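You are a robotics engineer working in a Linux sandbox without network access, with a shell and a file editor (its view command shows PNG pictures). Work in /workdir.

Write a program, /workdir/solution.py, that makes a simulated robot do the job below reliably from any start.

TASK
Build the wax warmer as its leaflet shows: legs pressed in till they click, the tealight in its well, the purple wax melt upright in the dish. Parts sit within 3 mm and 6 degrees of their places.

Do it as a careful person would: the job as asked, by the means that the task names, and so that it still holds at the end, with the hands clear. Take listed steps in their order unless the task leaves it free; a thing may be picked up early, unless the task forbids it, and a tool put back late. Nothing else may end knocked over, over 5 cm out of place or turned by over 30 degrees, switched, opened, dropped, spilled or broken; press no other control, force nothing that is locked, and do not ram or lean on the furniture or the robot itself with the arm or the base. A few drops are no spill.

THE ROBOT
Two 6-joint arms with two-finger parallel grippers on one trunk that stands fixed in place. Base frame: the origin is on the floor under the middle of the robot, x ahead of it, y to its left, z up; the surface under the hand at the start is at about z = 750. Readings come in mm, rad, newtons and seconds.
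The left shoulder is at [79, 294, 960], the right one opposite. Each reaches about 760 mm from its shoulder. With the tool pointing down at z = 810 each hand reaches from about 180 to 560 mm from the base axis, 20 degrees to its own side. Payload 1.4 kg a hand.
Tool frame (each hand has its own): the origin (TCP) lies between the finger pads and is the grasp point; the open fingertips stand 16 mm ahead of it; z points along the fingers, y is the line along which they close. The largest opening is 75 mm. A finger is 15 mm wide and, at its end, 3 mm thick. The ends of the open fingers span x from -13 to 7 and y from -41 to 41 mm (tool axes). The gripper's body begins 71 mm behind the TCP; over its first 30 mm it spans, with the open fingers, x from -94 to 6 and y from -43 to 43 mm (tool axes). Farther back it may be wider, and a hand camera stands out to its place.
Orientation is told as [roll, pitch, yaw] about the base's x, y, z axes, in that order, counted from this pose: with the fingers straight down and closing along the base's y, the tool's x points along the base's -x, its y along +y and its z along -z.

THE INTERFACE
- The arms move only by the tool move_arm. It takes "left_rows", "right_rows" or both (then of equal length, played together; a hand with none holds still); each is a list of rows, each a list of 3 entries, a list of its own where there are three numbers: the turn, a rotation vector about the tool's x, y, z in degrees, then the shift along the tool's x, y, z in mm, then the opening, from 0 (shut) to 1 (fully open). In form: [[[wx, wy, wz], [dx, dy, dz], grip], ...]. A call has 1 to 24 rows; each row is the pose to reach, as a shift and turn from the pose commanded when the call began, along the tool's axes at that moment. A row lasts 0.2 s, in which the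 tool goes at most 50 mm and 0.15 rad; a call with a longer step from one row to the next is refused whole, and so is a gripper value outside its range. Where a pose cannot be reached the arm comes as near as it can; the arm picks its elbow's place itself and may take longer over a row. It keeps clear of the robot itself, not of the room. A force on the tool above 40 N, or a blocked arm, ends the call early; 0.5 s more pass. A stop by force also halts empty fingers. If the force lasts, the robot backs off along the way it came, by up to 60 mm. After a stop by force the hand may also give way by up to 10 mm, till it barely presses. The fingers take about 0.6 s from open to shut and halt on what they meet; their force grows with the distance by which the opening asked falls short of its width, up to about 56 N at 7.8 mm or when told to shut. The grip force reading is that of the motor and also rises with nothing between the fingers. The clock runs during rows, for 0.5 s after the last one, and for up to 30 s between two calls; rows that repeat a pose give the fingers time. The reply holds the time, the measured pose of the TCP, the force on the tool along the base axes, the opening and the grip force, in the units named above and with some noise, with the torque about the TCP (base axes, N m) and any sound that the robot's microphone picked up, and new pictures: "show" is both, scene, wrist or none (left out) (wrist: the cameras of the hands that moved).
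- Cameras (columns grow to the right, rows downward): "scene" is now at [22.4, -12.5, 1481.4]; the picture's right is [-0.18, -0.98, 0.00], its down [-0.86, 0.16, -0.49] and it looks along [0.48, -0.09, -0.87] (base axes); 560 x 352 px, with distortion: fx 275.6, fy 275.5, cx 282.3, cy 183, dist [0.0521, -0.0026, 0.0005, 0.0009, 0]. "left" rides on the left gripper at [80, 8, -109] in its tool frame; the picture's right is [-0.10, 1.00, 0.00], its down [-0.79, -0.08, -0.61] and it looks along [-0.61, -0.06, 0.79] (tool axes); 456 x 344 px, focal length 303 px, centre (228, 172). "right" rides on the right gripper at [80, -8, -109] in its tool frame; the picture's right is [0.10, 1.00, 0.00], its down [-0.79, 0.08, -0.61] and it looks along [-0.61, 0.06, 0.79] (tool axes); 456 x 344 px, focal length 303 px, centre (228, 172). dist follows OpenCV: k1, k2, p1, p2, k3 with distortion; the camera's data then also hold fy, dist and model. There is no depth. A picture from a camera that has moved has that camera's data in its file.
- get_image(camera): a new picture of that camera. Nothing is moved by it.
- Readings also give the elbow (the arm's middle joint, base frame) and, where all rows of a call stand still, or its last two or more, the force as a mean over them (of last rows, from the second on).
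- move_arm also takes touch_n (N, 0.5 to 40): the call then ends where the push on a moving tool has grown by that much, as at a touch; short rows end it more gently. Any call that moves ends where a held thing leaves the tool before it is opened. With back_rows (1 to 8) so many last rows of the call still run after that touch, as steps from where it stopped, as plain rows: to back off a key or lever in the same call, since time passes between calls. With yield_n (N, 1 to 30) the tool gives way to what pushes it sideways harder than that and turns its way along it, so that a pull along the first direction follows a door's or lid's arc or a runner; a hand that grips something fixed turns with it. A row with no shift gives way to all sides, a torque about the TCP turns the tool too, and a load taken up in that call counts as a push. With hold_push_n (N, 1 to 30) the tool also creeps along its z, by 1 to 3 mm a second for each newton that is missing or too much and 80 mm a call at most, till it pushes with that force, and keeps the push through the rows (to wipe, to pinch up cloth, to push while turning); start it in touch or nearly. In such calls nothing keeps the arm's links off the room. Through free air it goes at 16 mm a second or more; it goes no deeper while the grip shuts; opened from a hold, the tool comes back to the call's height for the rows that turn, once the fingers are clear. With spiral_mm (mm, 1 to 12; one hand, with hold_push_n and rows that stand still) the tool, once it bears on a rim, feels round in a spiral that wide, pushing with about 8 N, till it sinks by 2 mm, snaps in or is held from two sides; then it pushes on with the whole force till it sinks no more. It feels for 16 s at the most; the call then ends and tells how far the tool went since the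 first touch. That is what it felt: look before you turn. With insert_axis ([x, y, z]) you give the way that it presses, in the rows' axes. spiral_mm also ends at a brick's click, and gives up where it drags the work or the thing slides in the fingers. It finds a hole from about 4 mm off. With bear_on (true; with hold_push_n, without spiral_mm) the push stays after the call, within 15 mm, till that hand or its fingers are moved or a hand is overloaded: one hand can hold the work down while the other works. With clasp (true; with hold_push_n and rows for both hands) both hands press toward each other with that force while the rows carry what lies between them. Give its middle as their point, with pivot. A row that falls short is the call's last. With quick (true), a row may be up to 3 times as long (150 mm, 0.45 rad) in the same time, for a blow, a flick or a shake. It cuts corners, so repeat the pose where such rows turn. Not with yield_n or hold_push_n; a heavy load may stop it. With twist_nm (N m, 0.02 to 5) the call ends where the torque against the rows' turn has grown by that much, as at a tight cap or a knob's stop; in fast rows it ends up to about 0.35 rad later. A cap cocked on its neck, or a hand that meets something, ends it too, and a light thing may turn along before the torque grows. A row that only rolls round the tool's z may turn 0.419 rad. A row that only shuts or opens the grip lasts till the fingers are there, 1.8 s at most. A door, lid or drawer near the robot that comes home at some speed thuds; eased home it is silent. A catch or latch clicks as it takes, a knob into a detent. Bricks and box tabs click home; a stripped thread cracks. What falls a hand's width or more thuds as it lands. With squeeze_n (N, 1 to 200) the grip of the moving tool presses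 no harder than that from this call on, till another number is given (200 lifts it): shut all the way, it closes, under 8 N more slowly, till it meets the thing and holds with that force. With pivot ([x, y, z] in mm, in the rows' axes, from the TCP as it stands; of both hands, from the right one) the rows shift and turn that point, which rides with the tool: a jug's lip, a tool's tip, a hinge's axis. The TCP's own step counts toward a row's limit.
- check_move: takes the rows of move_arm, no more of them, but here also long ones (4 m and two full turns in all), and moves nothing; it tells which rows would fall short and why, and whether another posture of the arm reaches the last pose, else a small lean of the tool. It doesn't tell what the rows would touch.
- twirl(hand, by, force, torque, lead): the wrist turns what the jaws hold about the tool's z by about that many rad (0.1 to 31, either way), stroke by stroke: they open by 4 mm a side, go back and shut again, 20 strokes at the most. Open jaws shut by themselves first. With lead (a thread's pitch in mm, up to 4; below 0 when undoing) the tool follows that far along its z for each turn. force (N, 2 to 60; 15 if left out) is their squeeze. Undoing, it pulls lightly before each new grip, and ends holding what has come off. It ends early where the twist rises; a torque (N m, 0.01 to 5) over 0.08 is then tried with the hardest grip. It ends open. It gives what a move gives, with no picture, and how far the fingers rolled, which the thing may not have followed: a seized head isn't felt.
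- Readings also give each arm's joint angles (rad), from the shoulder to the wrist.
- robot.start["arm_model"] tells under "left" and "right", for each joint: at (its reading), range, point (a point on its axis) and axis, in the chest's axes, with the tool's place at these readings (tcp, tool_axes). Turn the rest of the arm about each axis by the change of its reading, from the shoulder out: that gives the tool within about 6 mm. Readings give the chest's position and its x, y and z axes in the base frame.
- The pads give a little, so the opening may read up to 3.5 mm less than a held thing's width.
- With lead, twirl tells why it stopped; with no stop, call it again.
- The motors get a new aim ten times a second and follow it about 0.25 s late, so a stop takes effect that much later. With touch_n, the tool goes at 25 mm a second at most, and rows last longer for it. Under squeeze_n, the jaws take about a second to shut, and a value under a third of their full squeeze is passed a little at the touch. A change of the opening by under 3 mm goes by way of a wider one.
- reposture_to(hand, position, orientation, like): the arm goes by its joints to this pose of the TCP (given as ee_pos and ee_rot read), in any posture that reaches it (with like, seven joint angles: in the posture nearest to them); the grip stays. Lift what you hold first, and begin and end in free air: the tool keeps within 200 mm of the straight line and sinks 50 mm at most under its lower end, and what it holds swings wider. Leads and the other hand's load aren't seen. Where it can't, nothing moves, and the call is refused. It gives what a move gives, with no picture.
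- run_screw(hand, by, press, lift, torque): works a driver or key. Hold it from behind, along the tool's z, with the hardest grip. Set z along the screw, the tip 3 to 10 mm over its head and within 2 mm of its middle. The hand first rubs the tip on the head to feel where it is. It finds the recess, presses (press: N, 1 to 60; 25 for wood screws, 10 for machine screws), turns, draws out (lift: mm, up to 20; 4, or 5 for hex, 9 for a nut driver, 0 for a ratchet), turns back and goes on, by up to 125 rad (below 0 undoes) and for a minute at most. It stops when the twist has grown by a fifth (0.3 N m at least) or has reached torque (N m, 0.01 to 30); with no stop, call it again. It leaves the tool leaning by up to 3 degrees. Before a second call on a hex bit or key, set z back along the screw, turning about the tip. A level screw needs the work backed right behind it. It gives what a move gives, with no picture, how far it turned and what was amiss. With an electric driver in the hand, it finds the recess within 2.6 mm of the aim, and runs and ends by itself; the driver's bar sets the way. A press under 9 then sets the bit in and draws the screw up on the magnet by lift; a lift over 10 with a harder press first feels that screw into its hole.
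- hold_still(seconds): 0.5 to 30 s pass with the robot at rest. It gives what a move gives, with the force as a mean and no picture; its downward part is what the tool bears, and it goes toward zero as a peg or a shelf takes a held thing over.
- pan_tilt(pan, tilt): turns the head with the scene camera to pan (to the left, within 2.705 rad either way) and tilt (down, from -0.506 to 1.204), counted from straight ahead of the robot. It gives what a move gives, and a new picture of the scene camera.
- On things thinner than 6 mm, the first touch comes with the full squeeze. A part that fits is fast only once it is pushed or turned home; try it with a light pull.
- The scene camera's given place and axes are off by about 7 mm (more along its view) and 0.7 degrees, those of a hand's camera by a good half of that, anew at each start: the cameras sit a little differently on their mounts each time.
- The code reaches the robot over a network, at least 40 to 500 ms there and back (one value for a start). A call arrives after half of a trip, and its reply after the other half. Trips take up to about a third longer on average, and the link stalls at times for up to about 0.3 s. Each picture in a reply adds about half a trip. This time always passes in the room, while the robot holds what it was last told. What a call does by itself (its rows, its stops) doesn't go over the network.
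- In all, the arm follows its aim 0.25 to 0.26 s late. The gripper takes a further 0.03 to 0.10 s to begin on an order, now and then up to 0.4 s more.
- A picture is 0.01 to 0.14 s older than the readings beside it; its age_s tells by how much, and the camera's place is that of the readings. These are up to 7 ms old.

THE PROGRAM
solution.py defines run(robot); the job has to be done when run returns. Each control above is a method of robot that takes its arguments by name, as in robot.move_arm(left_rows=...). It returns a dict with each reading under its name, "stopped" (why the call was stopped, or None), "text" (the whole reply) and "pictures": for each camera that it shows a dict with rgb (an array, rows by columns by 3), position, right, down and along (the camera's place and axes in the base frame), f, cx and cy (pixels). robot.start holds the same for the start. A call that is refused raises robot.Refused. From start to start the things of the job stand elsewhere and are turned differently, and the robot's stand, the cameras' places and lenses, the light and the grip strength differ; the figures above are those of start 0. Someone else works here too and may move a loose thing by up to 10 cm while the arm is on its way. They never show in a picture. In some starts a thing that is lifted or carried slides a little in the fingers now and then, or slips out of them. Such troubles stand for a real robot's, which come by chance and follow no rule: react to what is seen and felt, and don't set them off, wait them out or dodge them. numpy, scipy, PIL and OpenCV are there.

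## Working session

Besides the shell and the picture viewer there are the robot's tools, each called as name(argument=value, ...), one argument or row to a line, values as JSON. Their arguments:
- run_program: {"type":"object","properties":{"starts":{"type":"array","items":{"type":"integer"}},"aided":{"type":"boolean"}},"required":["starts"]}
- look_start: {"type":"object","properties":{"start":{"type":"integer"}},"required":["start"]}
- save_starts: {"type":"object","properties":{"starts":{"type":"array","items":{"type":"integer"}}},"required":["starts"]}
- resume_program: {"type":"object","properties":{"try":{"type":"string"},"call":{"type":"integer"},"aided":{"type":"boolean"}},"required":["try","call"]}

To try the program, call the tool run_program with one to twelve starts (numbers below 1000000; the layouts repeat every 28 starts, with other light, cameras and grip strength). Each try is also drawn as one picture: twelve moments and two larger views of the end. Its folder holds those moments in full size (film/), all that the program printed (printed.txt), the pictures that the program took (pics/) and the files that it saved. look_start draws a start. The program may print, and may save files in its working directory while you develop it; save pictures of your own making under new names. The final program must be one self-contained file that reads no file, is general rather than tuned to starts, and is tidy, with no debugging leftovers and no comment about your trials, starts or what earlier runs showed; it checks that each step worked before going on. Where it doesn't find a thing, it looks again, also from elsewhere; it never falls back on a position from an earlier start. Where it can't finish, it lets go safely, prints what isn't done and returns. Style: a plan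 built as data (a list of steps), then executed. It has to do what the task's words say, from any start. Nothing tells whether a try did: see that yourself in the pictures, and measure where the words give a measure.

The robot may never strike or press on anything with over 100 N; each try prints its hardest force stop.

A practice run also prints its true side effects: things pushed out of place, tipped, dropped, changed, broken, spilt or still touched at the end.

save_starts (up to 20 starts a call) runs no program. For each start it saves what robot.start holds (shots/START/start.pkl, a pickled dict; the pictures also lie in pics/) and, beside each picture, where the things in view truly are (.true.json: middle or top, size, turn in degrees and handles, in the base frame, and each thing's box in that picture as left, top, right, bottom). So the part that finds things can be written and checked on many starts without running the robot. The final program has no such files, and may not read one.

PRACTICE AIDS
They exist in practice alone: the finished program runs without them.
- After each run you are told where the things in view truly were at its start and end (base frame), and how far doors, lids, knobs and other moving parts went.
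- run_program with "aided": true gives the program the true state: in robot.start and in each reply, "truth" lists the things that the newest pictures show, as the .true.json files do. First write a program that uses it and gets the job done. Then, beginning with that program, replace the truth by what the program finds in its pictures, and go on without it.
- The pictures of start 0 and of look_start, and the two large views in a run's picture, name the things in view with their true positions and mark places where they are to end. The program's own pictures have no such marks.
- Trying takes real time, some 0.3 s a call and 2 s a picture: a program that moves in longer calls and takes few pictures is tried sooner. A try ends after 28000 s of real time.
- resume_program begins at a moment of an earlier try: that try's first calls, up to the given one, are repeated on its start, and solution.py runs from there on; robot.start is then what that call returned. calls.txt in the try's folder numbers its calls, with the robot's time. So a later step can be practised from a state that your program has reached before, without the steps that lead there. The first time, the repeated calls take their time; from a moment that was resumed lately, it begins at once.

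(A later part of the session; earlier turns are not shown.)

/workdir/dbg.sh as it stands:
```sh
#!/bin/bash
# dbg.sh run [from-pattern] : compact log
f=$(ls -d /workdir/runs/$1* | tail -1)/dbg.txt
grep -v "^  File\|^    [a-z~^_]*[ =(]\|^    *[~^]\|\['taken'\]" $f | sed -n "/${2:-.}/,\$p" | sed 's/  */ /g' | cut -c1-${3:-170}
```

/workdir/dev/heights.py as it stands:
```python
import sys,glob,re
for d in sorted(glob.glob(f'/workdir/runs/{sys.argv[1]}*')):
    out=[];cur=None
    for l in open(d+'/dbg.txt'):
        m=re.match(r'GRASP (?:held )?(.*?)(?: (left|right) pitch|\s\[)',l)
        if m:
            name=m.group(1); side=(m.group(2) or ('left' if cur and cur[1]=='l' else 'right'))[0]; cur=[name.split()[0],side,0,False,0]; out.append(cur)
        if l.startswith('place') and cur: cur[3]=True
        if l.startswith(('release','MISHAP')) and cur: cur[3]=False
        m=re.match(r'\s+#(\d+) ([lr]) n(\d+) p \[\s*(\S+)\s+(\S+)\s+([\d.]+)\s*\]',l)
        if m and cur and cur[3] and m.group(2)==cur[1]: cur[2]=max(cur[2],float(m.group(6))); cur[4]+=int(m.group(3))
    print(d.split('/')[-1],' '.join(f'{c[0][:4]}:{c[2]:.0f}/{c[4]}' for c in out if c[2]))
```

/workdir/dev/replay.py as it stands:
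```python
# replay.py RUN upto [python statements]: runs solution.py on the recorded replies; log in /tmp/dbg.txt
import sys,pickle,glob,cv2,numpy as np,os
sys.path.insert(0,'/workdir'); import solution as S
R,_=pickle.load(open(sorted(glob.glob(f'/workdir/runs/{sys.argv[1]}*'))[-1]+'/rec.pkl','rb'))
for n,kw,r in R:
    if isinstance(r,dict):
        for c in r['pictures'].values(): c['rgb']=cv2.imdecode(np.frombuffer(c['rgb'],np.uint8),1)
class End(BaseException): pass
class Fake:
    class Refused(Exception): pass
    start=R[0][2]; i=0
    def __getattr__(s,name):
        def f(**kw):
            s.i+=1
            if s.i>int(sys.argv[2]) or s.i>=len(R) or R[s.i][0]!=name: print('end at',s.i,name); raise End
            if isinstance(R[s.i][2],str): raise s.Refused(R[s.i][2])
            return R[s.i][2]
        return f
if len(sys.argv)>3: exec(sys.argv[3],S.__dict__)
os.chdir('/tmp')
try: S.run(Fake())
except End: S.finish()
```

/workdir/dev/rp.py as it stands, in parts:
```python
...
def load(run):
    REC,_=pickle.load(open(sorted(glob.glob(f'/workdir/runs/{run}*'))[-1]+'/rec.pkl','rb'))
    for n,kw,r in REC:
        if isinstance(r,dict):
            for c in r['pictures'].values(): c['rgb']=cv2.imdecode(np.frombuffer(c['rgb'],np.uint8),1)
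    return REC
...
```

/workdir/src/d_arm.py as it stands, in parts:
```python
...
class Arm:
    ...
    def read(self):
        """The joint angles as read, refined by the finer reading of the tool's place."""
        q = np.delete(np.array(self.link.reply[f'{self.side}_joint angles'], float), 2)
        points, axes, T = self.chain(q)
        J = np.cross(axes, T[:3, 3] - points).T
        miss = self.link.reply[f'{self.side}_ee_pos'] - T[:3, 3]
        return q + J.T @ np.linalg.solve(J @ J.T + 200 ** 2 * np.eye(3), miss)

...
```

run_program(
  starts=[96,168,170,172,174,175,177,179,181,183,184,185],
  aided=true,
)

```text
start 96: the program ran to its end; ended at 860 s after 479 calls; force stops 0; side effects: none; picture: runs/042_start96/film.png
truly, at the start (base frame, mm): warmer base middle [528.0, -138.0, 761.0], turned 2.0 degrees; beeswax tealight middle [471.0, -378.0, 758.0], turned 144.0 degrees; dish ring middle [511.0, 92.0, 768.0], turned -97.0 degrees; warmer dish middle [464.0, -286.0, 763.0], turned 39.0 degrees; wax melt middle [393.0, -409.0, 762.0], turned -122.0 degrees; warmer leg middle [689.0, 28.0, 810.0], turned 71.0 degrees; warmer leg middle [673.0, -19.0, 810.0], turned 71.0 degrees; warmer leg middle [656.0, -66.0, 810.0], turned 71.0 degrees; wick pin middle [329.0, 421.0, 807.0], turned 90.0 degrees; pin block middle [330.0, 420.0, 767.0], turned -90.0 degrees; clamp ring middle [200.0, 435.0, 767.0], turned 90.0 degrees; ball mould leaflet middle [539.0, 560.0, 883.0], turned -90.0 degrees; wax warmer leaflet middle [637.0, -431.0, 883.0], turned -89.0 degrees; ring rest middle [511.0, 92.0, 757.0], turned -117.0 degrees
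truly, at the end (base frame, mm): warmer base middle [528.0, -138.0, 761.0], turned 2.0 degrees; beeswax tealight middle [528.0, -139.0, 775.0], turned 179.0 degrees; dish ring middle [529.0, -138.0, 851.0], turned -118.0 degrees; warmer dish middle [528.0, -138.0, 854.0], turned 65.0 degrees; wax melt middle [528.0, -138.0, 858.0], turned -64.0 degrees; warmer leg middle [494.0, -160.0, 810.0], turned 41.0 degrees; warmer leg middle [527.0, -97.0, 810.0], turned 72.0 degrees; warmer leg middle [565.0, -157.0, 810.0], turned 63.0 degrees; wick pin middle [329.0, 421.0, 807.0], turned 90.0 degrees; clamp ring middle [200.0, 435.0, 767.0], turned 90.0 degrees; pin block middle [330.0, 420.0, 767.0], turned -90.0 degrees; ball mould leaflet middle [539.0, 560.0, 883.0], turned -90.0 degrees
the melt is not where it was; trying again

start 168: the program ran to its end; ended at 721 s after 424 calls; force stops 0; side effects: none; picture: runs/042_start168/film.png
truly, at the start (base frame, mm): warmer base middle [543.0, 9.0, 761.0], turned -145.0 degrees; beeswax tealight middle [374.0, -13.0, 758.0], turned 112.0 degrees; dish ring middle [370.0, 161.0, 768.0], turned -54.0 degrees; warmer dish middle [356.0, -363.0, 763.0], turned -20.0 degrees; wax melt middle [328.0, -123.0, 762.0], turned -17.0 degrees; warmer leg middle [520.0, 251.0, 810.0], turned 82.0 degrees; warmer leg middle [514.0, 201.0, 810.0], turned 82.0 degrees; warmer leg middle [507.0, 151.0, 810.0], turned 82.0 degrees; ring rest middle [370.0, 161.0, 757.0], turned -74.0 degrees; leg block middle [514.0, 201.0, 761.0], turned -98.0 degrees; wax warmer leaflet middle [523.0, -304.0, 883.0], turned -90.0 degrees; pin block middle [230.0, 570.0, 767.0], turned -90.0 degrees
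truly, at the end (base frame, mm): warmer base middle [544.0, 9.0, 761.0], turned -145.0 degrees; beeswax tealight middle [544.0, 9.0, 775.0], turned 115.0 degrees; dish ring middle [544.0, 9.0, 851.0], turned -25.0 degrees; warmer dish middle [544.0, 9.0, 854.0], turned 15.0 degrees; wax melt middle [543.0, 10.0, 858.0], turned 8.0 degrees; warmer leg middle [503.0, 5.0, 810.0], turned 54.0 degrees; warmer leg middle [561.0, 46.0, 810.0], turned -6.0 degrees; wick pin middle [229.0, 571.0, 807.0], turned 90.0 degrees; pin block middle [230.0, 570.0, 767.0], turned -90.0 degrees; mould tube middle [262.0, -777.0, 809.0], turned 90.0 degrees; mould tube middle [318.0, -777.0, 809.0], turned 90.0 degrees; ball mould leaflet middle [438.0, 710.0, 883.0], turned -90.0 degrees; mould tube middle [262.0, -833.0, 809.0], turned 90.0 degrees; mould tube middle [318.0, -833.0, 809.0], turned 90.0 degrees; tube block middle [290.0, -805.0, 761.0], turned -90.0 degrees; thumb nut middle [170.0, -830.0, 758.0], turned 90.0 degrees

start 170: the program ran to its end; ended at 979 s after 483 calls; force stops 0; side effects: none; picture: runs/042_start170/film.png
truly, at the start (base frame, mm): warmer base middle [499.0, -111.0, 761.0], turned -84.0 degrees; beeswax tealight middle [378.0, -421.0, 758.0], turned 140.0 degrees; dish ring middle [379.0, 64.0, 768.0], turned -76.0 degrees; warmer dish middle [342.0, -56.0, 763.0], turned 126.0 degrees; wax melt middle [382.0, -153.0, 762.0], turned -74.0 degrees; warmer leg middle [508.0, 145.0, 810.0], turned 117.0 degrees; warmer leg middle [531.0, 101.0, 810.0], turned 117.0 degrees; warmer leg middle [555.0, 57.0, 810.0], turned 117.0 degrees; ring rest middle [379.0, 64.0, 757.0], turned -96.0 degrees; leg block middle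 [531.0, 101.0, 761.0], turned -63.0 degrees; wax warmer leaflet middle [544.0, -410.0, 883.0], turned -90.0 degrees; pin block middle [230.0, 470.0, 767.0], turned -90.0 degrees
truly, at the end (base frame, mm): warmer base middle [500.0, -111.0, 761.0], turned -84.0 degrees; beeswax tealight middle [499.0, -111.0, 775.0], turned 176.0 degrees; dish ring middle [500.0, -112.0, 851.0], turned -84.0 degrees; warmer dish middle [499.0, -112.0, 854.0], turned 83.0 degrees; wax melt middle [499.0, -112.0, 858.0], turned -71.0 degrees; warmer leg middle [541.0, -107.0, 810.0], turned 98.0 degrees; warmer leg middle [483.0, -149.0, 810.0], turned 87.0 degrees; warmer leg middle [475.0, -78.0, 810.0], turned 96.0 degrees; wick pin middle [229.0, 471.0, 807.0], turned 90.0 degrees; pin block middle [230.0, 470.0, 767.0], turned -90.0 degrees; ball mould leaflet middle [439.0, 610.0, 883.0], turned -90.0 degrees; wax warmer leaflet middle [544.0, -410.0, 883.0], turned -90.0 degrees; mould tube middle [262.0, -877.0, 809.0], turned 90.0 degrees; mould tube middle [318.0, -877.0, 809.0], turned 90.0 degrees
the dish is not where it was; trying again

start 172: the program ran to its end; ended at 1011 s after 553 calls; force stops 0; side effects: none; picture: runs/042_start172/film.png
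truly, at the start (base frame, mm): warmer base middle [496.0, -43.0, 761.0], turned -55.0 degrees; beeswax tealight middle [296.0, -179.0, 758.0], turned -114.0 degrees; dish ring middle [279.0, 126.0, 768.0], turned -96.0 degrees; warmer dish middle [317.0, -94.0, 763.0], turned -114.0 degrees; wax melt middle [323.0, -295.0, 762.0], turned -177.0 degrees; warmer leg middle [473.0, 196.0, 810.0], turned 102.0 degrees; warmer leg middle [483.0, 147.0, 810.0], turned 102.0 degrees; warmer leg middle [493.0, 98.0, 810.0], turned 102.0 degrees; ring rest middle [279.0, 126.0, 757.0], turned -116.0 degrees; leg block middle [483.0, 147.0, 761.0], turned -78.0 degrees; wax warmer leaflet middle [494.0, -360.0, 883.0], turned -90.0 degrees
truly, at the end (base frame, mm): warmer base middle [495.0, -43.0, 761.0], turned -56.0 degrees; beeswax tealight middle [495.0, -43.0, 775.0], turned -92.0 degrees; dish ring middle [496.0, -43.0, 851.0], turned -55.0 degrees; warmer dish middle [496.0, -44.0, 854.0], turned -119.0 degrees; wax melt middle [495.0, -42.0, 858.0], turned -169.0 degrees; warmer leg middle [458.0, -25.0, 810.0], turned 88.0 degrees; warmer leg middle [529.0, -20.0, 810.0], turned 54.0 degrees; wick pin middle [179.0, 521.0, 807.0], turned 90.0 degrees; pin block middle [180.0, 520.0, 767.0], turned -90.0 degrees; ball mould leaflet middle [389.0, 660.0, 883.0], turned -90.0 degrees; clamp ring middle [50.0, 535.0, 767.0], turned 90.0 degrees; upper mould half middle [20.0, 650.0, 774.0], turned 90.0 degrees; mould tube middle [212.0, -827.0, 809.0], turned 90.0 degrees; mould tube middle [268.0, -827.0, 809.0], turned 90.0 degrees; wax warmer leaflet middle [494.0, -360.0, 883.0], turned -90.0 degrees; mould tube middle [268.0, -883.0, 809.0], turned 90.0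 degrees

start 174: the program ran to its end; ended at 825 s after 444 calls; force stops 0; side effects: none; picture: runs/042_start174/film.png
truly, at the start (base frame, mm): warmer base middle [432.0, -12.0, 761.0], turned 175.0 degrees; beeswax tealight middle [220.0, -301.0, 758.0], turned 103.0 degrees; dish ring middle [228.0, 161.0, 768.0], turned -59.0 degrees; warmer dish middle [224.0, -166.0, 763.0], turned -11.0 degrees; wax melt middle [365.0, 88.0, 762.0], turned 103.0 degrees; warmer leg middle [391.0, 255.0, 810.0], turned 88.0 degrees; warmer leg middle [390.0, 205.0, 810.0], turned 88.0 degrees; warmer leg middle [388.0, 155.0, 810.0], turned 88.0 degrees; leg block middle [390.0, 205.0, 761.0], turned -92.0 degrees; ring rest middle [228.0, 161.0, 757.0], turned -79.0 degrees; wax warmer leaflet middle [441.0, -306.0, 883.0], turned -88.0 degrees; wick pin middle [129.0, 571.0, 807.0], turned 90.0 degrees
truly, at the end (base frame, mm): warmer base middle [432.0, -12.0, 761.0], turned 175.0 degrees; beeswax tealight middle [433.0, -13.0, 775.0], turned -60.0 degrees; dish ring middle [433.0, -13.0, 851.0], turned 55.0 degrees; warmer dish middle [433.0, -13.0, 854.0], turned 99.0 degrees; wax melt middle [431.0, -12.0, 858.0], turned 104.0 degrees; warmer leg middle [399.0, 11.0, 810.0], turned 55.0 degrees; warmer leg middle [429.0, -53.0, 810.0], turned -5.0 degrees; warmer leg middle [470.0, 5.0, 810.0], turned 31.0 degrees; pin block middle [130.0, 570.0, 767.0], turned -90.0 degrees; ball mould leaflet middle [338.0, 710.0, 883.0], turned -90.0 degrees; clamp ring middle [0.0, 585.0, 767.0], turned 90.0 degrees; mould tube middle [218.0, -777.0, 809.0], turned 90.0 degrees; mould tube middle [162.0, -777.0, 809.0], turned 90.0 degrees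; wax warmer leaflet middle [441.0, -306.0, 883.0], turned -88.0 degrees; upper mould half middle [-30.0, 700.0, 774.0], turned 90.0 degrees; mould tube middle [218.0, -833.0, 809.0], turned 90.0 degrees
the left arm was out of reach; trying again

start 175: the program ran to its end; ended at 916 s after 472 calls; force stops 0; side effects: none; picture: runs/042_start175/film.png
truly, at the start (base frame, mm): warmer base middle [526.0, -19.0, 761.0], turned -93.0 degrees; beeswax tealight middle [312.0, -48.0, 758.0], turned 132.0 degrees; dish ring middle [353.0, 177.0, 768.0], turned -47.0 degrees; warmer dish middle [298.0, -333.0, 763.0], turned 100.0 degrees; wax melt middle [406.0, -74.0, 762.0], turned 52.0 degrees; warmer leg middle [510.0, 201.0, 810.0], turned 107.0 degrees; warmer leg middle [525.0, 153.0, 810.0], turned 107.0 degrees; warmer leg middle [539.0, 105.0, 810.0], turned 107.0 degrees; ring rest middle [353.0, 177.0, 757.0], turned -67.0 degrees; wax warmer leaflet middle [539.0, -331.0, 883.0], turned -87.0 degrees; leg block middle [525.0, 153.0, 761.0], turned -73.0 degrees; wick pin middle [229.0, 521.0, 807.0], turned 90.0 degrees
truly, at the end (base frame, mm): warmer base middle [526.0, -18.0, 761.0], turned -93.0 degrees; beeswax tealight middle [526.0, -19.0, 775.0], turned 157.0 degrees; dish ring middle [526.0, -18.0, 851.0], turned -92.0 degrees; warmer dish middle [526.0, -18.0, 854.0], turned 176.0 degrees; wax melt middle [526.0, -18.0, 858.0], turned 68.0 degrees; warmer leg middle [504.0, -53.0, 810.0], turned 76.0 degrees; warmer leg middle [507.0, 18.0, 810.0], turned 91.0 degrees; wick pin middle [229.0, 521.0, 807.0], turned 90.0 degrees; pin block middle [230.0, 520.0, 767.0], turned -90.0 degrees; ball mould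 leaflet middle [438.0, 660.0, 883.0], turned -90.0 degrees; mould tube middle [262.0, -827.0, 809.0], turned 90.0 degrees; mould tube middle [318.0, -827.0, 809.0], turned 90.0 degrees; wax warmer leaflet middle [539.0, -331.0, 883.0], turned -87.0 degrees; mould tube middle [262.0, -883.0, 809.0], turned 90.0 degrees; tube block middle [290.0, -855.0, 761.0], turned -90.0 degrees

start 177: the program ran to its end; ended at 786 s after 432 calls; force stops 0; side effects: none; picture: runs/042_start177/film.png
truly, at the start (base frame, mm): warmer base middle [468.0, -224.0, 761.0], turned 87.0 degrees; beeswax tealight middle [329.0, -125.0, 758.0], turned -131.0 degrees; dish ring middle [478.0, -54.0, 768.0], turned -105.0 degrees; warmer dish middle [364.0, -437.0, 763.0], turned -65.0 degrees; wax melt middle [437.0, -321.0, 762.0], turned 167.0 degrees; warmer leg middle [599.0, -86.0, 810.0], turned 85.0 degrees; warmer leg middle [594.0, -136.0, 810.0], turned 85.0 degrees; warmer leg middle [590.0, -186.0, 810.0], turned 85.0 degrees; ring rest middle [478.0, -54.0, 757.0], turned -125.0 degrees; wick pin middle [279.0, 371.0, 807.0], turned 90.0 degrees; pin block middle [280.0, 370.0, 767.0], turned -90.0 degrees; leg block middle [594.0, -136.0, 761.0], turned -95.0 degrees; wax warmer leaflet middle [592.0, -507.0, 883.0], turned -89.0 degrees
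truly, at the end (base frame, mm): warmer base middle [468.0, -224.0, 761.0], turned 87.0 degrees; beeswax tealight middle [469.0, -224.0, 775.0], turned -153.0 degrees; dish ring middle [468.0, -224.0, 851.0], turned -153.0 degrees; warmer dish middle [468.0, -224.0, 854.0], turned -37.0 degrees; wax melt middle [468.0, -224.0, 858.0], turned 107.0 degrees; warmer leg middle [487.0, -260.0, 810.0], turned 97.0 degrees; warmer leg middle [491.0, -189.0, 810.0], turned 126.0 degrees; warmer leg middle [428.0, -221.0, 810.0], turned 78.0 degrees; wick pin middle [279.0, 371.0, 807.0], turned 90.0 degrees; pin block middle [280.0, 370.0, 767.0], turned -90.0 degrees; ball mould leaflet middle [489.0, 510.0, 883.0], turned -90.0 degrees

start 179: the program ran to its end; ended at 720 s after 423 calls; force stops 0; side effects: none; picture: runs/042_start179/film.png
truly, at the start (base frame, mm): warmer base middle [537.0, -201.0, 761.0], turned 104.0 degrees; beeswax tealight middle [384.0, -180.0, 758.0], turned -19.0 degrees; dish ring middle [464.0, 23.0, 768.0], turned -50.0 degrees; warmer dish middle [382.0, -494.0, 763.0], turned -63.0 degrees; wax melt middle [361.0, -55.0, 762.0], turned 87.0 degrees; warmer leg middle [645.0, 10.0, 810.0], turned 92.0 degrees; warmer leg middle [647.0, -40.0, 810.0], turned 92.0 degrees; warmer leg middle [649.0, -90.0, 810.0], turned 92.0 degrees; ring rest middle [464.0, 23.0, 757.0], turned -70.0 degrees; wick pin middle [279.0, 371.0, 807.0], turned 90.0 degrees; pin block middle [280.0, 370.0, 767.0], turned -90.0 degrees; leg block middle [647.0, -40.0, 761.0], turned -88.0 degrees
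truly, at the end (base frame, mm): warmer base middle [537.0, -201.0, 761.0], turned 104.0 degrees; beeswax tealight middle [537.0, -202.0, 775.0], turned -26.0 degrees; dish ring middle [538.0, -202.0, 851.0], turned -136.0 degrees; warmer dish middle [538.0, -202.0, 854.0], turned -20.0 degrees; wax melt middle [537.0, -202.0, 858.0], turned 59.0 degrees; warmer leg middle [566.0, -231.0, 810.0], turned 54.0 degrees; warmer leg middle [549.0, -162.0, 810.0], turned 105.0 degrees; warmer leg middle [498.0, -211.0, 810.0], turned 96.0 degrees; wick pin middle [279.0, 371.0, 807.0], turned 90.0 degrees; pin block middle [280.0, 370.0, 767.0], turned -90.0 degrees; ball mould leaflet middle [489.0, 510.0, 883.0], turned -90.0 degrees; wax warmer leaflet middle [570.0, -500.0, 883.0], turned -87.0 degrees

start 181: the program ran to its end; ended at 914 s after 564 calls; force stops 0; side effects: none; picture: runs/042_start181/film.png
truly, at the start (base frame, mm): warmer base middle [484.0, -35.0, 761.0], turned 152.0 degrees; beeswax tealight middle [323.0, -177.0, 758.0], turned -27.0 degrees; dish ring middle [274.0, 146.0, 768.0], turned -83.0 degrees; warmer dish middle [233.0, -32.0, 763.0], turned 150.0 degrees; wax melt middle [377.0, 30.0, 762.0], turned 5.0 degrees; warmer leg middle [433.0, 198.0, 810.0], turned 92.0 degrees; warmer leg middle [435.0, 148.0, 810.0], turned 92.0 degrees; warmer leg middle [437.0, 98.0, 810.0], turned 92.0 degrees; ring rest middle [274.0, 146.0, 757.0], turned -103.0 degrees; leg block middle [435.0, 148.0, 761.0], turned -88.0 degrees; wax warmer leaflet middle [494.0, -360.0, 883.0], turned -90.0 degrees
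truly, at the end (base frame, mm): warmer base middle [484.0, -35.0, 761.0], turned 152.0 degrees; beeswax tealight middle [484.0, -35.0, 775.0], turned -6.0 degrees; dish ring middle [485.0, -36.0, 851.0], turned -88.0 degrees; warmer dish middle [485.0, -36.0, 854.0], turned 34.0 degrees; wax melt middle [483.0, -35.0, 858.0], turned 8.0 degrees; warmer leg middle [463.0, 0.0, 810.0], turned 72.0 degrees; warmer leg middle [465.0, -71.0, 810.0], turned 33.0 degrees; warmer leg middle [525.0, -34.0, 810.0], turned 61.0 degrees; wick pin middle [179.0, 521.0, 807.0], turned 90.0 degrees; pin block middle [180.0, 520.0, 767.0], turned -90.0 degrees; ball mould leaflet middle [388.0, 660.0, 883.0], turned -90.0 degrees; clamp ring middle [50.0, 535.0, 767.0], turned 90.0 degrees; upper mould half middle [20.0, 650.0, 774.0], turned 90.0 degrees; mould tube middle [212.0, -827.0, 809.0], turned 90.0 degrees; mould tube middle [268.0, -827.0, 809.0], turned 90.0 degrees; wax warmer leaflet middle [494.0, -360.0, 883.0], turned -90.0 degrees

start 183: the program ran to its end; ended at 797 s after 422 calls; force stops 0; side effects: none; picture: runs/042_start183/film.png
truly, at the start (base frame, mm): warmer base middle [353.0, -87.0, 761.0], turned -58.0 degrees; beeswax tealight middle [291.0, -241.0, 758.0], turned 13.0 degrees; dish ring middle [421.0, 199.0, 768.0], turned -91.0 degrees; warmer dish middle [376.0, -218.0, 763.0], turned -87.0 degrees; wax melt middle [310.0, -342.0, 762.0], turned -56.0 degrees; warmer leg middle [583.0, 191.0, 810.0], turned 85.0 degrees; warmer leg middle [578.0, 142.0, 810.0], turned 85.0 degrees; warmer leg middle [574.0, 92.0, 810.0], turned 85.0 degrees; wick pin middle [229.0, 521.0, 807.0], turned 90.0 degrees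; pin block middle [230.0, 520.0, 767.0], turned -90.0 degrees; ball mould leaflet middle [438.0, 660.0, 883.0], turned -90.0 degrees; wax warmer leaflet middle [544.0, -360.0, 883.0], turned -90.0 degrees; upper mould half middle [70.0, 650.0, 774.0], turned 90.0 degrees; ring rest middle [421.0, 199.0, 757.0], turned -111.0 degrees; lower mould half middle [90.0, 770.0, 770.0], turned 90.0 degrees
truly, at the end (base frame, mm): warmer base middle [353.0, -87.0, 761.0], turned -59.0 degrees; beeswax tealight middle [353.0, -87.0, 775.0], turned 35.0 degrees; dish ring middle [353.0, -87.0, 851.0], turned -178.0 degrees; warmer dish middle [353.0, -87.0, 854.0], turned -54.0 degrees; wax melt middle [353.0, -87.0, 858.0], turned 17.0 degrees; warmer leg middle [317.0, -67.0, 810.0], turned 42.0 degrees; warmer leg middle [354.0, -128.0, 810.0], turned 12.0 degrees; warmer leg middle [388.0, -65.0, 810.0], turned 23.0 degrees; wick pin middle [229.0, 521.0, 807.0], turned 90.0 degrees; pin block middle [230.0, 520.0, 767.0], turned -90.0 degrees; ball mould leaflet middle [438.0, 660.0, 883.0], turned -90.0 degrees; mould tube middle [262.0, -827.0, 809.0], turned 90.0 degrees; mould tube middle [318.0, -827.0, 809.0], turned 90.0 degrees; mould tube middle [262.0, -883.0, 809.0], turned 90.0 degrees

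start 184: the program ran to its end; ended at 1043 s after 492 calls; force stops 0; side effects: none; picture: runs/042_start184/film.png
truly, at the start (base frame, mm): warmer base middle [515.0, -24.0, 761.0], turned -80.0 degrees; beeswax tealight middle [415.0, -145.0, 758.0], turned -10.0 degrees; dish ring middle [396.0, 132.0, 768.0], turned -58.0 degrees; warmer dish middle [385.0, -327.0, 763.0], turned 79.0 degrees; wax melt middle [460.0, -336.0, 762.0], turned 139.0 degrees; warmer leg middle [529.0, 185.0, 810.0], turned 102.0 degrees; warmer leg middle [539.0, 136.0, 810.0], turned 102.0 degrees; warmer leg middle [549.0, 87.0, 810.0], turned 102.0 degrees; wick pin middle [279.0, 521.0, 807.0], turned 90.0 degrees; pin block middle [280.0, 520.0, 767.0], turned -90.0 degrees; ball mould leaflet middle [488.0, 660.0, 883.0], turned -90.0 degrees; ring rest middle [396.0, 132.0, 757.0], turned -78.0 degrees; wax warmer leaflet middle [594.0, -360.0, 883.0], turned -90.0 degrees; leg block middle [539.0, 136.0, 761.0], turned -78.0 degrees
truly, at the end (base frame, mm): warmer base middle [515.0, -24.0, 761.0], turned -80.0 degrees; beeswax tealight middle [515.0, -24.0, 775.0], turned 0.0 degrees; dish ring middle [515.0, -24.0, 851.0], turned -81.0 degrees; warmer dish middle [515.0, -24.0, 854.0], turned 105.0 degrees; wax melt middle [515.0, -25.0, 858.0], turned -179.0 degrees; warmer leg middle [489.0, 8.0, 810.0], turned 78.0 degrees; warmer leg middle [501.0, -62.0, 810.0], turned 139.0 degrees; warmer leg middle [555.0, -17.0, 810.0], turned 138.0 degrees; wick pin middle [279.0, 521.0, 807.0], turned 90.0 degrees; pin block middle [280.0, 520.0, 767.0], turned -90.0 degrees; ball mould leaflet middle [488.0, 660.0, 883.0], turned -90.0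 degrees; mould tube middle [312.0, -827.0, 809.0], turned 90.0 degrees; mould tube middle [368.0, -827.0, 809.0], turned 90.0 degrees; mould tube middle [312.0, -883.0, 809.0], turned 90.0 degrees
the right arm was stopped in row 7 (right hand): the held thing left the tool; the commanded pose is now the measured one; trying again

start 185: the program ran to its end; ended at 1061 s after 522 calls; force stops 0; side effects: none; picture: runs/042_start185/film.png
truly, at the start (base frame, mm): warmer base middle [497.0, -85.0, 761.0], turned 170.0 degrees; beeswax tealight middle [273.0, -203.0, 758.0], turned -155.0 degrees; dish ring middle [309.0, 57.0, 768.0], turned -84.0 degrees; warmer dish middle [272.0, -129.0, 763.0], turned -100.0 degrees; wax melt middle [535.0, 31.0, 762.0], turned -158.0 degrees; warmer leg middle [434.0, 148.0, 810.0], turned 85.0 degrees; warmer leg middle [429.0, 98.0, 810.0], turned 85.0 degrees; warmer leg middle [425.0, 48.0, 810.0], turned 85.0 degrees; ring rest middle [309.0, 57.0, 757.0], turned -104.0 degrees; leg block middle [429.0, 98.0, 761.0], turned -95.0 degrees; wax warmer leaflet middle [466.0, -389.0, 883.0], turned -99.0 degrees; pin block middle [180.0, 470.0, 767.0], turned -90.0 degrees
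truly, at the end (base frame, mm): warmer base middle [497.0, -85.0, 761.0], turned 170.0 degrees; beeswax tealight middle [497.0, -86.0, 775.0], turned 165.0 degrees; dish ring middle [497.0, -84.0, 851.0], turned -69.0 degrees; warmer dish middle [497.0, -84.0, 854.0], turned -140.0 degrees; wax melt middle [497.0, -83.0, 858.0], turned 149.0 degrees; warmer leg middle [465.0, -59.0, 810.0], turned 71.0 degrees; warmer leg middle [490.0, -125.0, 810.0], turned -31.0 degrees; warmer leg middle [536.0, -70.0, 810.0], turned 31.0 degrees; wick pin middle [179.0, 471.0, 807.0], turned 90.0 degrees; pin block middle [180.0, 470.0, 767.0], turned -90.0 degrees; ball mould leaflet middle [388.0, 610.0, 883.0], turned -90.0 degrees; clamp ring middle [50.0, 485.0, 767.0], turned 90.0 degrees; upper mould half middle [20.0, 600.0, 774.0], turned 90.0 degrees; wax warmer leaflet middle [466.0, -389.0, 883.0], turned -99.0 degrees; mould tube middle [268.0, -877.0, 809.0], turned 90.0 degrees
the melt is not where it was; trying again
```

```bash
cd /workdir && python3 dev/heights.py 042; cat > dev/final.py <<'E'
# end offsets from the truth of aided runs, and what the program believed
import sys,pickle,glob,numpy as np,re
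np.set_printoptions(suppress=True,precision=1,linewidth=200)
for d in sorted(sum((glob.glob(f'/workdir/runs/{p}*') for p in sys.argv[1:]),[])):
    R,_=pickle.load(open(d+'/rec.pkl','rb')); last={}
    for n,kw,r in R:
        if isinstance(r,dict):
            for t in r.get('truth',[]): last[t['name']]=np.array(t['centre'])
    E={m[0]:np.array(m[1].split(),float) for m in re.findall(r'END (\w+) \[(.*?)\]',open(d+'/dbg.txt').read())}
    if 'wax melt' not in last or 'melt' not in E: continue
    b=last['warmer base']
    print(d.split('/')[-1],*[f"{k} {(last[n]-b)[:2]} bel {(E[k]-E['base'])[:2]}" for k,n in (('ring','dish ring'),('dish','warmer dish'),('melt','wax melt'))])
E
python3 dev/final.py 036 040 041 042
```

```text
042_start168 teal:834/57 firs:904/88 seco:874/123 thir:869/51 ring:911/50 dish:1060/108 melt:935/75
042_start170 teal:839/82 firs:862/76 seco:865/68 thir:866/63 ring:913/101 dish:919/117 melt:938/84
042_start172 teal:862/101 firs:864/66 seco:892/127 thir:887/88 ring:919/95 dish:915/74 melt:934/169 melt:947/111
042_start174 teal:977/84 teal:916/43 firs:872/67 seco:888/78 thir:871/76 ring:915/111 dish:1009/86 melt:938/111
042_start175 teal:836/147 firs:901/105 seco:900/71 thir:872/60 ring:952/64 dish:1064/165 melt:942/52
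042_start177 teal:831/73 firs:883/64 seco:877/60 thir:866/46 ring:911/58 dish:912/96 melt:935/125
042_start179 teal:829/84 firs:877/76 seco:874/65 thir:862/78 ring:913/69 dish:926/75 melt:936/66
042_start181 teal:859/385 firs:865/60 seco:868/83 thir:871/57 ring:912/63 dish:911/128 melt:942/104
042_start183 teal:835/43 firs:887/57 seco:885/89 thir:873/54 ring:914/105 dish:918/52 melt:936/105
042_start184 teal:836/94 firs:887/53 seco:872/117 thir:868/80 ring:913/66 dish:919/97 melt:881/29 melt:941/103
042_start185 teal:874/63 firs:865/57 seco:870/85 thir:870/72 ring:912/75 dish:915/66 melt:942/84
042_start96 teal:831/55 firs:861/59 seco:881/39 thir:894/79 ring:912/57 dish:918/54 melt:938/103
036_start29 ring [-1.  0.] bel [-0.3 -0.4] dish [-1.  0.] bel [-0.7 -0.1] melt [-1.  0.] bel [-0.7 -0.2]
036_start34 ring [1. 0.] bel [ 0.5 -0.2] dish [0. 0.] bel [0.  0.3] melt [-1.  1.] bel [-0.7  0.9]
036_start61 ring [ 0. -1.] bel [ 0.2 -0.8] dish [-1.  0.] bel [-0.4 -0.6] melt [-1.  1.] bel [0.  0.4]
036_start63 ring [0. 2.] bel [0.  1.2] dish [0. 1.] bel [0.3 0.3] melt [1. 1.] bel [0.8 0. ]
036_start64 ring [1. 0.] bel [ 0.4 -0.3] dish [1. 0.] bel [ 0.7 -0.2] melt [0. 0.] bel [0.1 0. ]
036_start65 ring [ 1. -1.] bel [ 1.2 -0.7] dish [0. 0.] bel [ 0.4 -0.2] melt [0. 0.] bel [ 1.  -0.4]
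036_start67 ring [-1.  1.] bel [0.3 0.1] dish [-1.  0.] bel [0.5 0. ] melt [-1.  1.] bel [0.7 0.1]
036_start68 ring [1. 0.] bel [ 2.  -0.9] dish [1. 0.] bel [ 1.6 -0.4] melt [0. 0.] bel [ 0.4 -0.6]
036_start70 ring [ 0. -2.] bel [ 0.1 -1.6] dish [ 0. -2.] bel [-0.1 -1.2] melt [ 0. -2.] bel [-0.7 -0.7]
036_start71 ring [0. 1.] bel [0.7 0.4] dish [0. 1.] bel [0.7 0.8] melt [0. 0.] bel [ 1.9 -0.1]
036_start72 ring [0. 0.] bel [0.8 0.1] dish [0. 0.] bel [1.  0.1] melt [-1. -1.] bel [-0.4 -0.9]
036_start73 ring [1. 0.] bel [0.8 0.6] dish [0. 0.] bel [0.5 0.2] melt [0. 0.] bel [ 0.7 -0.2]
040_start118 ring [1. 0.] bel [0.9 0.1] dish [ 1. -1.] bel [ 0.7 -0.3] melt [0. 0.] bel [ 0.5 -0.4]
040_start124 ring [0. 0.] bel [0.8 0.1] dish [0. 0.] bel [0.6 0.7] melt [ 0. -1.] bel [ 0.7 -0.5]
040_start129 ring [1. 0.] bel [0.9 0.1] dish [0. 0.] bel [ 0.7 -0.4] melt [0. 0.] bel [-0.4  0.6]
040_start144 ring [0. 0.] bel [ 0.5 -0.5] dish [ 0. -1.] bel [ 0.7 -0.8] melt [ 0. -1.] bel [ 0.1 -0.8]
040_start34 ring [ 0. -1.] bel [ 0.9 -0.1] dish [ 0. -1.] bel [ 0.9 -1.1] melt [-1. -1.] bel [-0.7 -0.9]
040_start73 ring [ 0. -1.] bel [ 0.7 -0.4] dish [ 0. -1.] bel [ 0.6 -0.2] melt [0. 0.] bel [0.5 0.7]
040_start99 ring [0. 0.] bel [1.3 0.1] dish [0. 0.] bel [0.4 0.1] melt [-1.  0.] bel [0.1 0.5]
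041_start115 ring [ 0. -1.] bel [ 0.8 -0.7] dish [0. 0.] bel [0.7 0.3] melt [-1.  0.] bel [-0.4  0.2]
041_start118 ring [1. 0.] bel [0.7 0.5] dish [0. 0.] bel [0.3 0.7] melt [-1.  0.] bel [-0.9  0.7]
041_start129 ring [1. 0.] bel [0.4 0. ] dish [1. 0.] bel [ 0.6 -0.3] melt [1. 1.] bel [0.9 1. ]
041_start96 ring [1. 0.] bel [ 1.1 -0.3] dish [1. 0.] bel [ 1.5 -0.2] melt [0. 0.] bel [ 0.5 -0.3]
042_start168 ring [0. 0.] bel [0.3 0.5] dish [0. 0.] bel [0.9 0.3] melt [-1.  1.] bel [0.3 1.1]
042_start170 ring [ 0. -1.] bel [ 0.3 -0.7] dish [-1. -1.] bel [ 0.  -0.3] melt [-1. -1.] bel [-0.7 -0.3]
042_start172 ring [1. 0.] bel [ 0.3 -0.1] dish [ 1. -1.] bel [ 0.2 -0.4] melt [0. 1.] bel [0.1 0.3]
042_start174 ring [ 1. -1.] bel [ 0.8 -0.8] dish [ 1. -1.] bel [ 0.6 -0.7] melt [-1.  0.] bel [-0.6  0.6]
042_start175 ring [0. 0.] bel [-0.2  0.4] dish [0. 0.] bel [-0.2  0. ] melt [0. 0.] bel [-0.2  0.2]
042_start177 ring [0. 0.] bel [0.3 0. ] dish [0. 0.] bel [ 0.2 -0.2] melt [0. 0.] bel [-0.2  0. ]
042_start179 ring [ 1. -1.] bel [ 0.5 -1.7] dish [ 1. -1.] bel [ 0.7 -1.1] melt [ 0. -1.] bel [-0.1 -1.2]
042_start181 ring [ 1. -1.] bel [ 0.9 -0.3] dish [ 1. -1.] bel [ 0.9 -0.7] melt [-1.  0.] bel [-0.7  0.4]
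042_start183 ring [0. 0.] bel [ 0.7 -0.2] dish [0. 0.] bel [ 0.6 -0.4] melt [0. 0.] bel [ 1.4 -0.8]
042_start184 ring [0. 0.] bel [0.1 0.3] dish [0. 0.] bel [ 0.2 -0.2] melt [ 0. -1.] bel [ 0.2 -1.3]
042_start185 ring [0. 1.] bel [0.1 0.7] dish [0. 1.] bel [0.1 1.1] melt [0. 2.] bel [0.5 1.5]
042_start96 ring [1. 0.] bel [ 1.5 -0.1] dish [0. 0.] bel [ 1.1 -0.2] melt [0. 0.] bel [-0.1  0. ]
```

```bash
cd /workdir && ./dbg.sh 042_start181 | sed -n '30,215p' | grep -v "pic #" | cut -c1-110 | awk '/GRASP first/{exit} {print}' | grep "=\|GRASP\|release\|lag" ; ./dbg.sh 042_start172 "GRASP melt" | grep "=\|GRASP\|release\|lag" | cut -c1-130
```

```text
GRASP tealight in its well left pitch 25 h 24 head -60 q [1. 1. 1.2 0.5 1.6 0. ] to [489. -27.6 766.9] cpu 21
 #34 l n4 p [ 315.1 -190. 816.1] F [ 1 -3 1] w 66.0 lag [ -2 -2 26 -20 -3 0]
 = off [-155.8 -148.8 14.9] tilt 0.3 in hand [ 2.2 -0.1 20.7] -24.3
 = off [-1. -2.1 43. ] tilt 0.3 in hand [ 1.9 -0.1 21.1] -24.2
 = off [-2.3 2.4 23.5] tilt 0.8 in hand [ 2.8 -0.1 19.9] -24.4
 = off [-1.4 1.3 7.2] tilt 0.3 in hand [ 2.9 -0.1 19.8] -24.3
 = off [-0.9 2.1 7.1] tilt 0.5 in hand [ 3. -0.1 19.7] -24.3
 = off [ 1.1 1. 11.6] tilt 0.1 in hand [ 3. -0.1 19.8] -24.2
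 #82 l n2 p [481.8 -42.2 794.6] F [ 0 -1 7] w 36.5 lag [-5 29 20 8 -8 -2]
 = off [3. 0.1 4.7] tilt 0.3 in hand [ 2.9 -0.1 20. ] -24.3
 = off [ 2.7 -1.8 12.1] tilt 0.8 in hand [ 2.9 -0.1 19.8] -24.3
 = off [-0.5 -1.3 9.3] tilt 0.1 in hand [ 3. -0.1 19.7] -24.2
 = off [-0.4 0.6 8.3] tilt 0.1 in hand [ 3. -0.1 19.7] -24.3
 #107 l n2 p [478.9 -41.6 795.1] F [1 0 5] w 36.5 lag [-6 34 16 6 -6 -3]
 = off [ 1.7 -0.1 6.8] tilt 0.1 in hand [ 2.9 -0.1 19.9] -24.2
 = off [-2.5 -0.2 4.8] tilt 0.5 in hand [ 3. -0.2 19.7] -24.3
 = off [-1.5 -0.6 6.6] tilt 0.2 in hand [ 3. -0.2 19.8] -24.3
 = off [0.5 0.6 8.2] tilt 0.3 in hand [ 3. -0.2 19.7] -24.2
 #135 l n2 p [481.7 -41.6 794.4] F [-1 2 3] w 36.5 lag [-3 25 13 18 -2 -1]
 = off [2.4 0.9 4.8] tilt 0.3 in hand [ 2.9 -0.1 19.9] -24.3
 = off [-0.5 -1.9 6.3] tilt 0.1 in hand [ 2.7 -0.2 20.1] -24.3
 = off [-1. 0.9 6. ] tilt 0.1 in hand [ 2.9 -0.1 19.9] -24.2
 = off [ 0.5 -0.2 6.1] tilt 0.3 in hand [ 2.7 -0.2 20.1] -24.3
 #163 l n2 p [478.6 -43.1 794.7] F [-3 1 4] w 36.5 lag [-5 26 16 9 0 -1]
 = off [0.4 0.2 4.9] tilt 0.2 in hand [ 2.9 -0.1 20. ] -24.2
 = off [-0.1 -0.9 9. ] tilt 0.2 in hand [ 3. -0.1 19.8] -24.2
 = off [-2.5 0.6 5.1] tilt 0.3 in hand [ 3.1 -0.1 19.7] -24.4
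 = off [-0.3 1.4 7.8] tilt 0.3 in hand [ 3.2 -0.1 19.6] -24.4
 #191 l n2 p [480.7 -42.3 795. ] F [-2 1 4] w 36.5 lag [-2 26 12 21 -3 0]
 = off [0.3 1. 5. ] tilt 0.3 in hand [ 3.1 -0.1 19.7] -24.3
release cpu 47
 = off [-0.1 -0.3 0.1] tilt 0.7
GRASP melt in the dish right pitch 25 h 32 head 30 q [-0. 0.1 2.6 0. 1.4 -0.5] to [497.1 -33.6 846.1] cpu 152
 = off [-165.8 -253.3 -61. ] tilt 0.4 in hand [ 6.7 -0. 32. ] -25.0
 = off [-0.4 -0.2 58.4] tilt 0.2 in hand [ 6.7 -0. 32.1] -24.9
 = off [-3.9 -0.7 36.3] tilt 0.6 in hand [ 7.2 -0.1 31.3] -24.9
 = off [ 0.2 1.7 23.7] tilt 0.3 in hand [ 7.2 -0.1 31.4] -24.8
 = off [ 0.5 1.2 25.7] tilt 0.4 in hand [ 7.2 -0.2 31.3] -24.8
 = off [ 0.1 -0. 24.7] tilt 0.3 in hand [ 7.2 -0.2 31.2] -24.7
 = off [1.1 1.3 2.6] tilt 0.3 in hand [ 7.1 -0.2 31.3] -24.5
 = off [0.9 0.8 2.4] tilt 0.6 in hand [ 7.1 -0.3 31.4] -24.4
 = off [-0.8 -1.6 -0.7] tilt 0.3 in hand [ 6.8 -0.3 31.4] -23.9
release cpu 167
 = off [-1.1 -2. -0.7] tilt 0.6
GRASP melt in the dish left pitch 30 h 32 head -34 q [0.7 0.8 1.1 0.7 1.6 0.1] to [496.7 -34.1 846.3] cpu 171
 = off [-0.9 -1.7 -1. ] tilt 0.7
 = off [-0.8 -1.7 -1. ] tilt 0.7
 = off [-0.9 -1.7 -0.9] tilt 0.7
 = off [-0.9 -1.8 -0.9] tilt 0.7
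 = off [ 1.9 -0.5 34.4] tilt 0.5 in hand [ 8.6 -0.3 29.6] -29.6
 = off [ 2.4 -0.1 65.2] tilt 0.3 in hand [ 8.6 -0.3 29.6] -29.6
 = off [-0.4 2.9 35.3] tilt 0.7 in hand [ 8.6 -0.3 29.6] -29.6
 = off [ 0.6 1.2 24.6] tilt 0.2 in hand [ 8.6 -0.3 29.6] -29.6
 = off [-0.7 1.7 21.4] tilt 0.4 in hand [ 8.6 -0.3 29.6] -29.6
 = off [ 0.9 0.1 22. ] tilt 0.4 in hand [ 8.5 -0.3 29.7] -29.5
 = off [ 0. 0.6 -0.5] tilt 0.2 in hand [ 8.5 -0.3 29.7] -29.2
release cpu 181
 = off [ 0. 0.6 -0.9] tilt 0.9
```

```bash
cd /workdir && cat > dev/grasph.py <<'E'
import sys,glob,re,numpy as np
part=sys.argv[1]; out=[]
for d in sorted(sum((glob.glob(f'/workdir/runs/{p}*') for p in sys.argv[2:]),[])):
    cur=None
    for l in open(d+'/dbg.txt'):
        m=re.match(r'GRASP (.*?) (left|right) pitch (-?\d+) h (\d+)',l)
        if m: cur=dict(name=m[1],p=int(m[3]),h=int(m[4]),o=[],side=m[2][0]) if part in m[1][:12] else None
        m=re.match(r'\s+= off \[(.*?)\].*in hand \[(.*?)\] (\S+)',l)
        if m and cur:
            a=np.radians(-float(m[3])); v=np.array(m[2].split(),float); cur['o'].append((float(m[1].split()[2]),v[2]*np.cos(a)+v[0]*np.sin(a)))
        if l.startswith('release') and cur and cur['o']:
            out.append(f"{d.split('_start')[1]}{cur['side']} p{cur['p']} dh {cur['o'][-1][1]-cur['h']:+.1f} z {cur['o'][-1][0]:.1f} n{len(cur['o'])}"); cur=None
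for i in range(0,len(out),4): print(' | '.join(f'{x:32s}' for x in out[i:i+4]))
E
for p in tealight dish melt ring; do echo $p; python3 dev/grasph.py $p 036 040 041 042; done
```

```text
tealight
29r p25 dh -0.7 z 0.2 n7         | 34r p-10 dh -0.7 z 0.5 n7        | 61r p25 dh -1.6 z 0.9 n7         | 63l p25 dh +0.6 z 0.2 n6        
64r p25 dh -0.4 z -0.2 n5        | 65r p25 dh -0.6 z 0.2 n9         | 67r p25 dh -1.2 z 0.7 n5         | 68r p25 dh -0.3 z 0.4 n5        
70l p25 dh -2.3 z 2.2 n7         | 71r p25 dh +0.5 z 0.3 n7         | 72r p25 dh -1.6 z 2.0 n7         | 73r p-135 dh -6.0 z 41.4 n2     
73r p50 dh -0.2 z -0.3 n6        | 118r p-10 dh -1.7 z 1.5 n5       | 124r p25 dh +5.6 z 0.3 n14       | 129l p30 dh -2.7 z 1.7 n26      
144l p25 dh -3.3 z 3.0 n13       | 34r p-10 dh -0.9 z 0.6 n6        | 73l p30 dh +2.1 z 0.1 n7         | 99r p25 dh +0.0 z 0.2 n6        
115r p25 dh -1.2 z 1.2 n5        | 118r p-10 dh +3.7 z -0.6 n9      | 96r p25 dh -2.0 z 1.4 n5         | 168l p30 dh -1.1 z 0.1 n6       
170r p25 dh -1.5 z 0.9 n6        | 172l p25 dh +0.8 z -0.0 n7       | 174r p-10 dh -0.3 z 0.1 n7       | 175l p25 dh -4.1 z 3.5 n11      
177r p25 dh -0.8 z 0.3 n7        | 179r p25 dh -1.0 z 0.6 n7        | 181l p25 dh -4.8 z 5.0 n23       | 183l p30 dh -3.9 z 3.0 n5       
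184r p25 dh -1.2 z 1.2 n7        | 185r p25 dh -0.6 z 0.0 n5        | 96r p25 dh -1.9 z 1.7 n7        
dish
29r p20 dh +5.2 z 0.4 n7         | 34l p35 dh -1.1 z 0.5 n5         | 61r p25 dh -2.1 z 1.5 n8         | 63r p25 dh -4.9 z 3.3 n5        
64r p25 dh -1.3 z 2.2 n7         | 65r p25 dh +1.1 z 0.4 n6         | 67r p25 dh -1.7 z 0.7 n5         | 68r p25 dh -2.8 z 0.5 n5        
70l p25 dh -3.4 z 1.7 n5         | 71r p25 dh -0.4 z 0.7 n5         | 72r p25 dh -2.1 z 1.0 n5         | 73r p25 dh -0.5 z 0.4 n5        
118r p0 dh -0.9 z 0.4 n5         | 124r p25 dh -2.6 z 0.9 n5        | 129r p25 dh -0.7 z 0.4 n7        | 144r p25 dh -1.0 z 0.5 n6       
34r p-5 dh -1.0 z 1.0 n5         | 73r p25 dh +0.1 z 0.4 n6         | 99r p25 dh -1.9 z 0.4 n6         | 115r p25 dh -1.9 z 0.5 n5       
118r p-5 dh -0.5 z 0.9 n5        | 129r p25 dh +0.5 z 1.8 n7        | 96r p25 dh -2.8 z 0.6 n5         | 168r p35 dh +0.2 z 1.0 n7       
170r p25 dh -1.4 z 0.3 n7        | 172r p25 dh -2.3 z 0.5 n6        | 174r p0 dh -2.3 z 0.8 n5         | 175r p25 dh -6.0 z 3.1 n8       
177r p25 dh -3.5 z 1.1 n7        | 179r p25 dh -2.6 z 0.7 n7        | 181r p35 dh -2.2 z 0.9 n7        | 183r p25 dh -0.9 z 0.8 n6       
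184r p25 dh -1.5 z 0.2 n7        | 185r p25 dh -2.3 z 0.3 n5        | 96r p25 dh -0.7 z 1.7 n5        
melt
29r p25 dh -2.8 z 2.8 n7         | 34l p30 dh -2.8 z 0.3 n7         | 61l p30 dh -2.6 z 0.6 n7         | 63l p30 dh -3.2 z 1.8 n5        
64l p35 dh -5.2 z 1.4 n7         | 65r p30 dh -3.2 z 1.3 n8         | 67r p25 dh -2.2 z 0.1 n5         | 68r p25 dh -2.1 z -0.1 n6       
70r p25 dh -1.0 z 1.6 n6         | 71r p25 dh +0.7 z -0.0 n9        | 72r p25 dh -2.9 z 1.6 n7         | 73l p35 dh -3.6 z 0.5 n6        
118l p35 dh -1.8 z 0.5 n6        | 124r p25 dh -1.9 z 0.1 n7        | 129r p30 dh -4.2 z 0.7 n7        | 144r p25 dh -0.0 z -0.6 n9      
34l p30 dh -2.2 z 1.5 n6         | 73l p35 dh -4.3 z 0.7 n8         | 99l p65 dh +0.3 z 0.6 n6         | 115r p25 dh -1.7 z -0.8 n5      
118l p30 dh -1.4 z 1.6 n6        | 129l p35 dh -1.3 z -0.6 n11      | 96r p25 dh -1.4 z -1.0 n8        | 168l p30 dh -3.1 z -0.3 n5      
170r p25 dh -2.2 z 0.5 n7        | 172r p25 dh -0.5 z -0.7 n9       | 172l p30 dh -1.9 z -0.5 n7       | 174l p30 dh -1.7 z 1.4 n8       
175l p30 dh -2.4 z -0.7 n5       | 177r p30 dh -3.6 z -0.5 n7       | 179r p25 dh -2.2 z 0.2 n5        | 181l p25 dh -3.8 z 0.7 n7       
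183r p25 dh -0.8 z 0.6 n7        | 184r p25 dh -2.5 z -0.7 n7       | 185l p35 dh -3.4 z 0.7 n6        | 96r p25 dh -3.0 z 0.7 n6        
ring
29r p25 dh -2.4 z 0.3 n5         | 34l p25 dh +0.3 z 0.9 n6         | 61r p25 dh -3.4 z 0.8 n6         | 63r p25 dh -0.1 z 0.5 n6        
64r p25 dh -3.2 z 0.5 n5         | 65r p25 dh -1.7 z 0.6 n5         | 67r p25 dh -1.3 z 1.6 n6         | 67r p25 dh -2.3 z 1.0 n5        
68r p35 dh -0.0 z 0.8 n7         | 70l p25 dh -0.5 z 0.9 n7         | 71l p25 dh -3.3 z 0.9 n7         | 72l p25 dh -1.2 z 45.9 n6       
72l p30 dh +0.2 z 1.1 n7         | 73l p35 dh -0.2 z 1.3 n7         | 118l p25 dh -0.7 z 0.5 n5        | 124r p35 dh -1.4 z 0.8 n5       
129l p35 dh -1.0 z 0.9 n6        | 144l p25 dh +2.5 z 0.6 n5        | 34l p25 dh -1.1 z 0.9 n5         | 73l p35 dh -1.4 z 0.9 n5        
99l p25 dh -0.5 z 1.6 n7         | 115r p25 dh -1.0 z 0.7 n6        | 118l p20 dh -0.2 z 0.7 n5        | 129l p35 dh +2.5 z 2.3 n7       
96r p35 dh -1.1 z 1.0 n5         | 168l p30 dh -0.9 z 1.0 n5        | 170r p25 dh -0.4 z 0.6 n7        | 172l p25 dh -1.7 z 0.6 n6       
174l p25 dh +0.2 z 0.7 n6        | 175r p25 dh +1.7 z 0.7 n5        | 177r p25 dh -0.5 z 0.9 n5        | 179r p25 dh -2.1 z 1.2 n5       
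181r p20 dh +0.6 z 0.9 n5        | 183l p25 dh -1.6 z 0.6 n6        | 184r p25 dh -0.4 z 1.1 n6        | 185l p35 dh -0.9 z 1.2 n6       
96r p35 dh -0.3 z 0.9 n5        
```

```bash
cd /workdir && for s in 168 175; do python3 dev/replay.py 042_start$s 700 "$(cat /tmp/hook.txt)" | cut -c1-260; done
```

```text
HIGH dish right [ 352.9 -365.6  816. ] -> [540.7   5.4 919.8] [-2.  0. 26. -1. 15. -1.] [ 6.  8. 10.  7. 16.  1.] [array([ 278.3, -157.4, 1057.1]), array([ 540.7,    5.4, 1029.8]), array([540.7,   5.4, 919.8])]
  lift 0 ['table32', 'leafl8', 'leafl-28', 'leafl-59', 'leafl-61', 'leafl-56', 'leafl-41', 'leafl-19', 'leg30']
  lift 50 ['trunk50', 'leafl29', 'leafl-4', 'leafl-34', 'leafl-40', 'leafl-37', 'leafl-31', 'leafl-10', 'leafl27']
  lift 110 ['leafl86', 'leafl52', 'leafl21', 'leafl-8', 'leafl-14', 'leafl-14', 'leafl-11', 'leafl16', 'leafl37']
HIGH dish right [ 246.2 -337.7  815.2] -> [495.9 -39.8 917.4] [-1. -3. 28.  3. 19.  7.] [ 5.  7. 11.  9. 16.  1.] [array([ 283.4, -165.5, 1057.1]), array([ 495.9,  -39.8, 1027.4]), array([495.9, -39.8, 917.4])]
  lift 0 ['trunk29', 'table57', 'leafl51', 'leafl17', 'leafl-13', 'leafl-38', 'leafl-36', 'leafl-12', 'leg30']
no lift 50
no lift 110
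```

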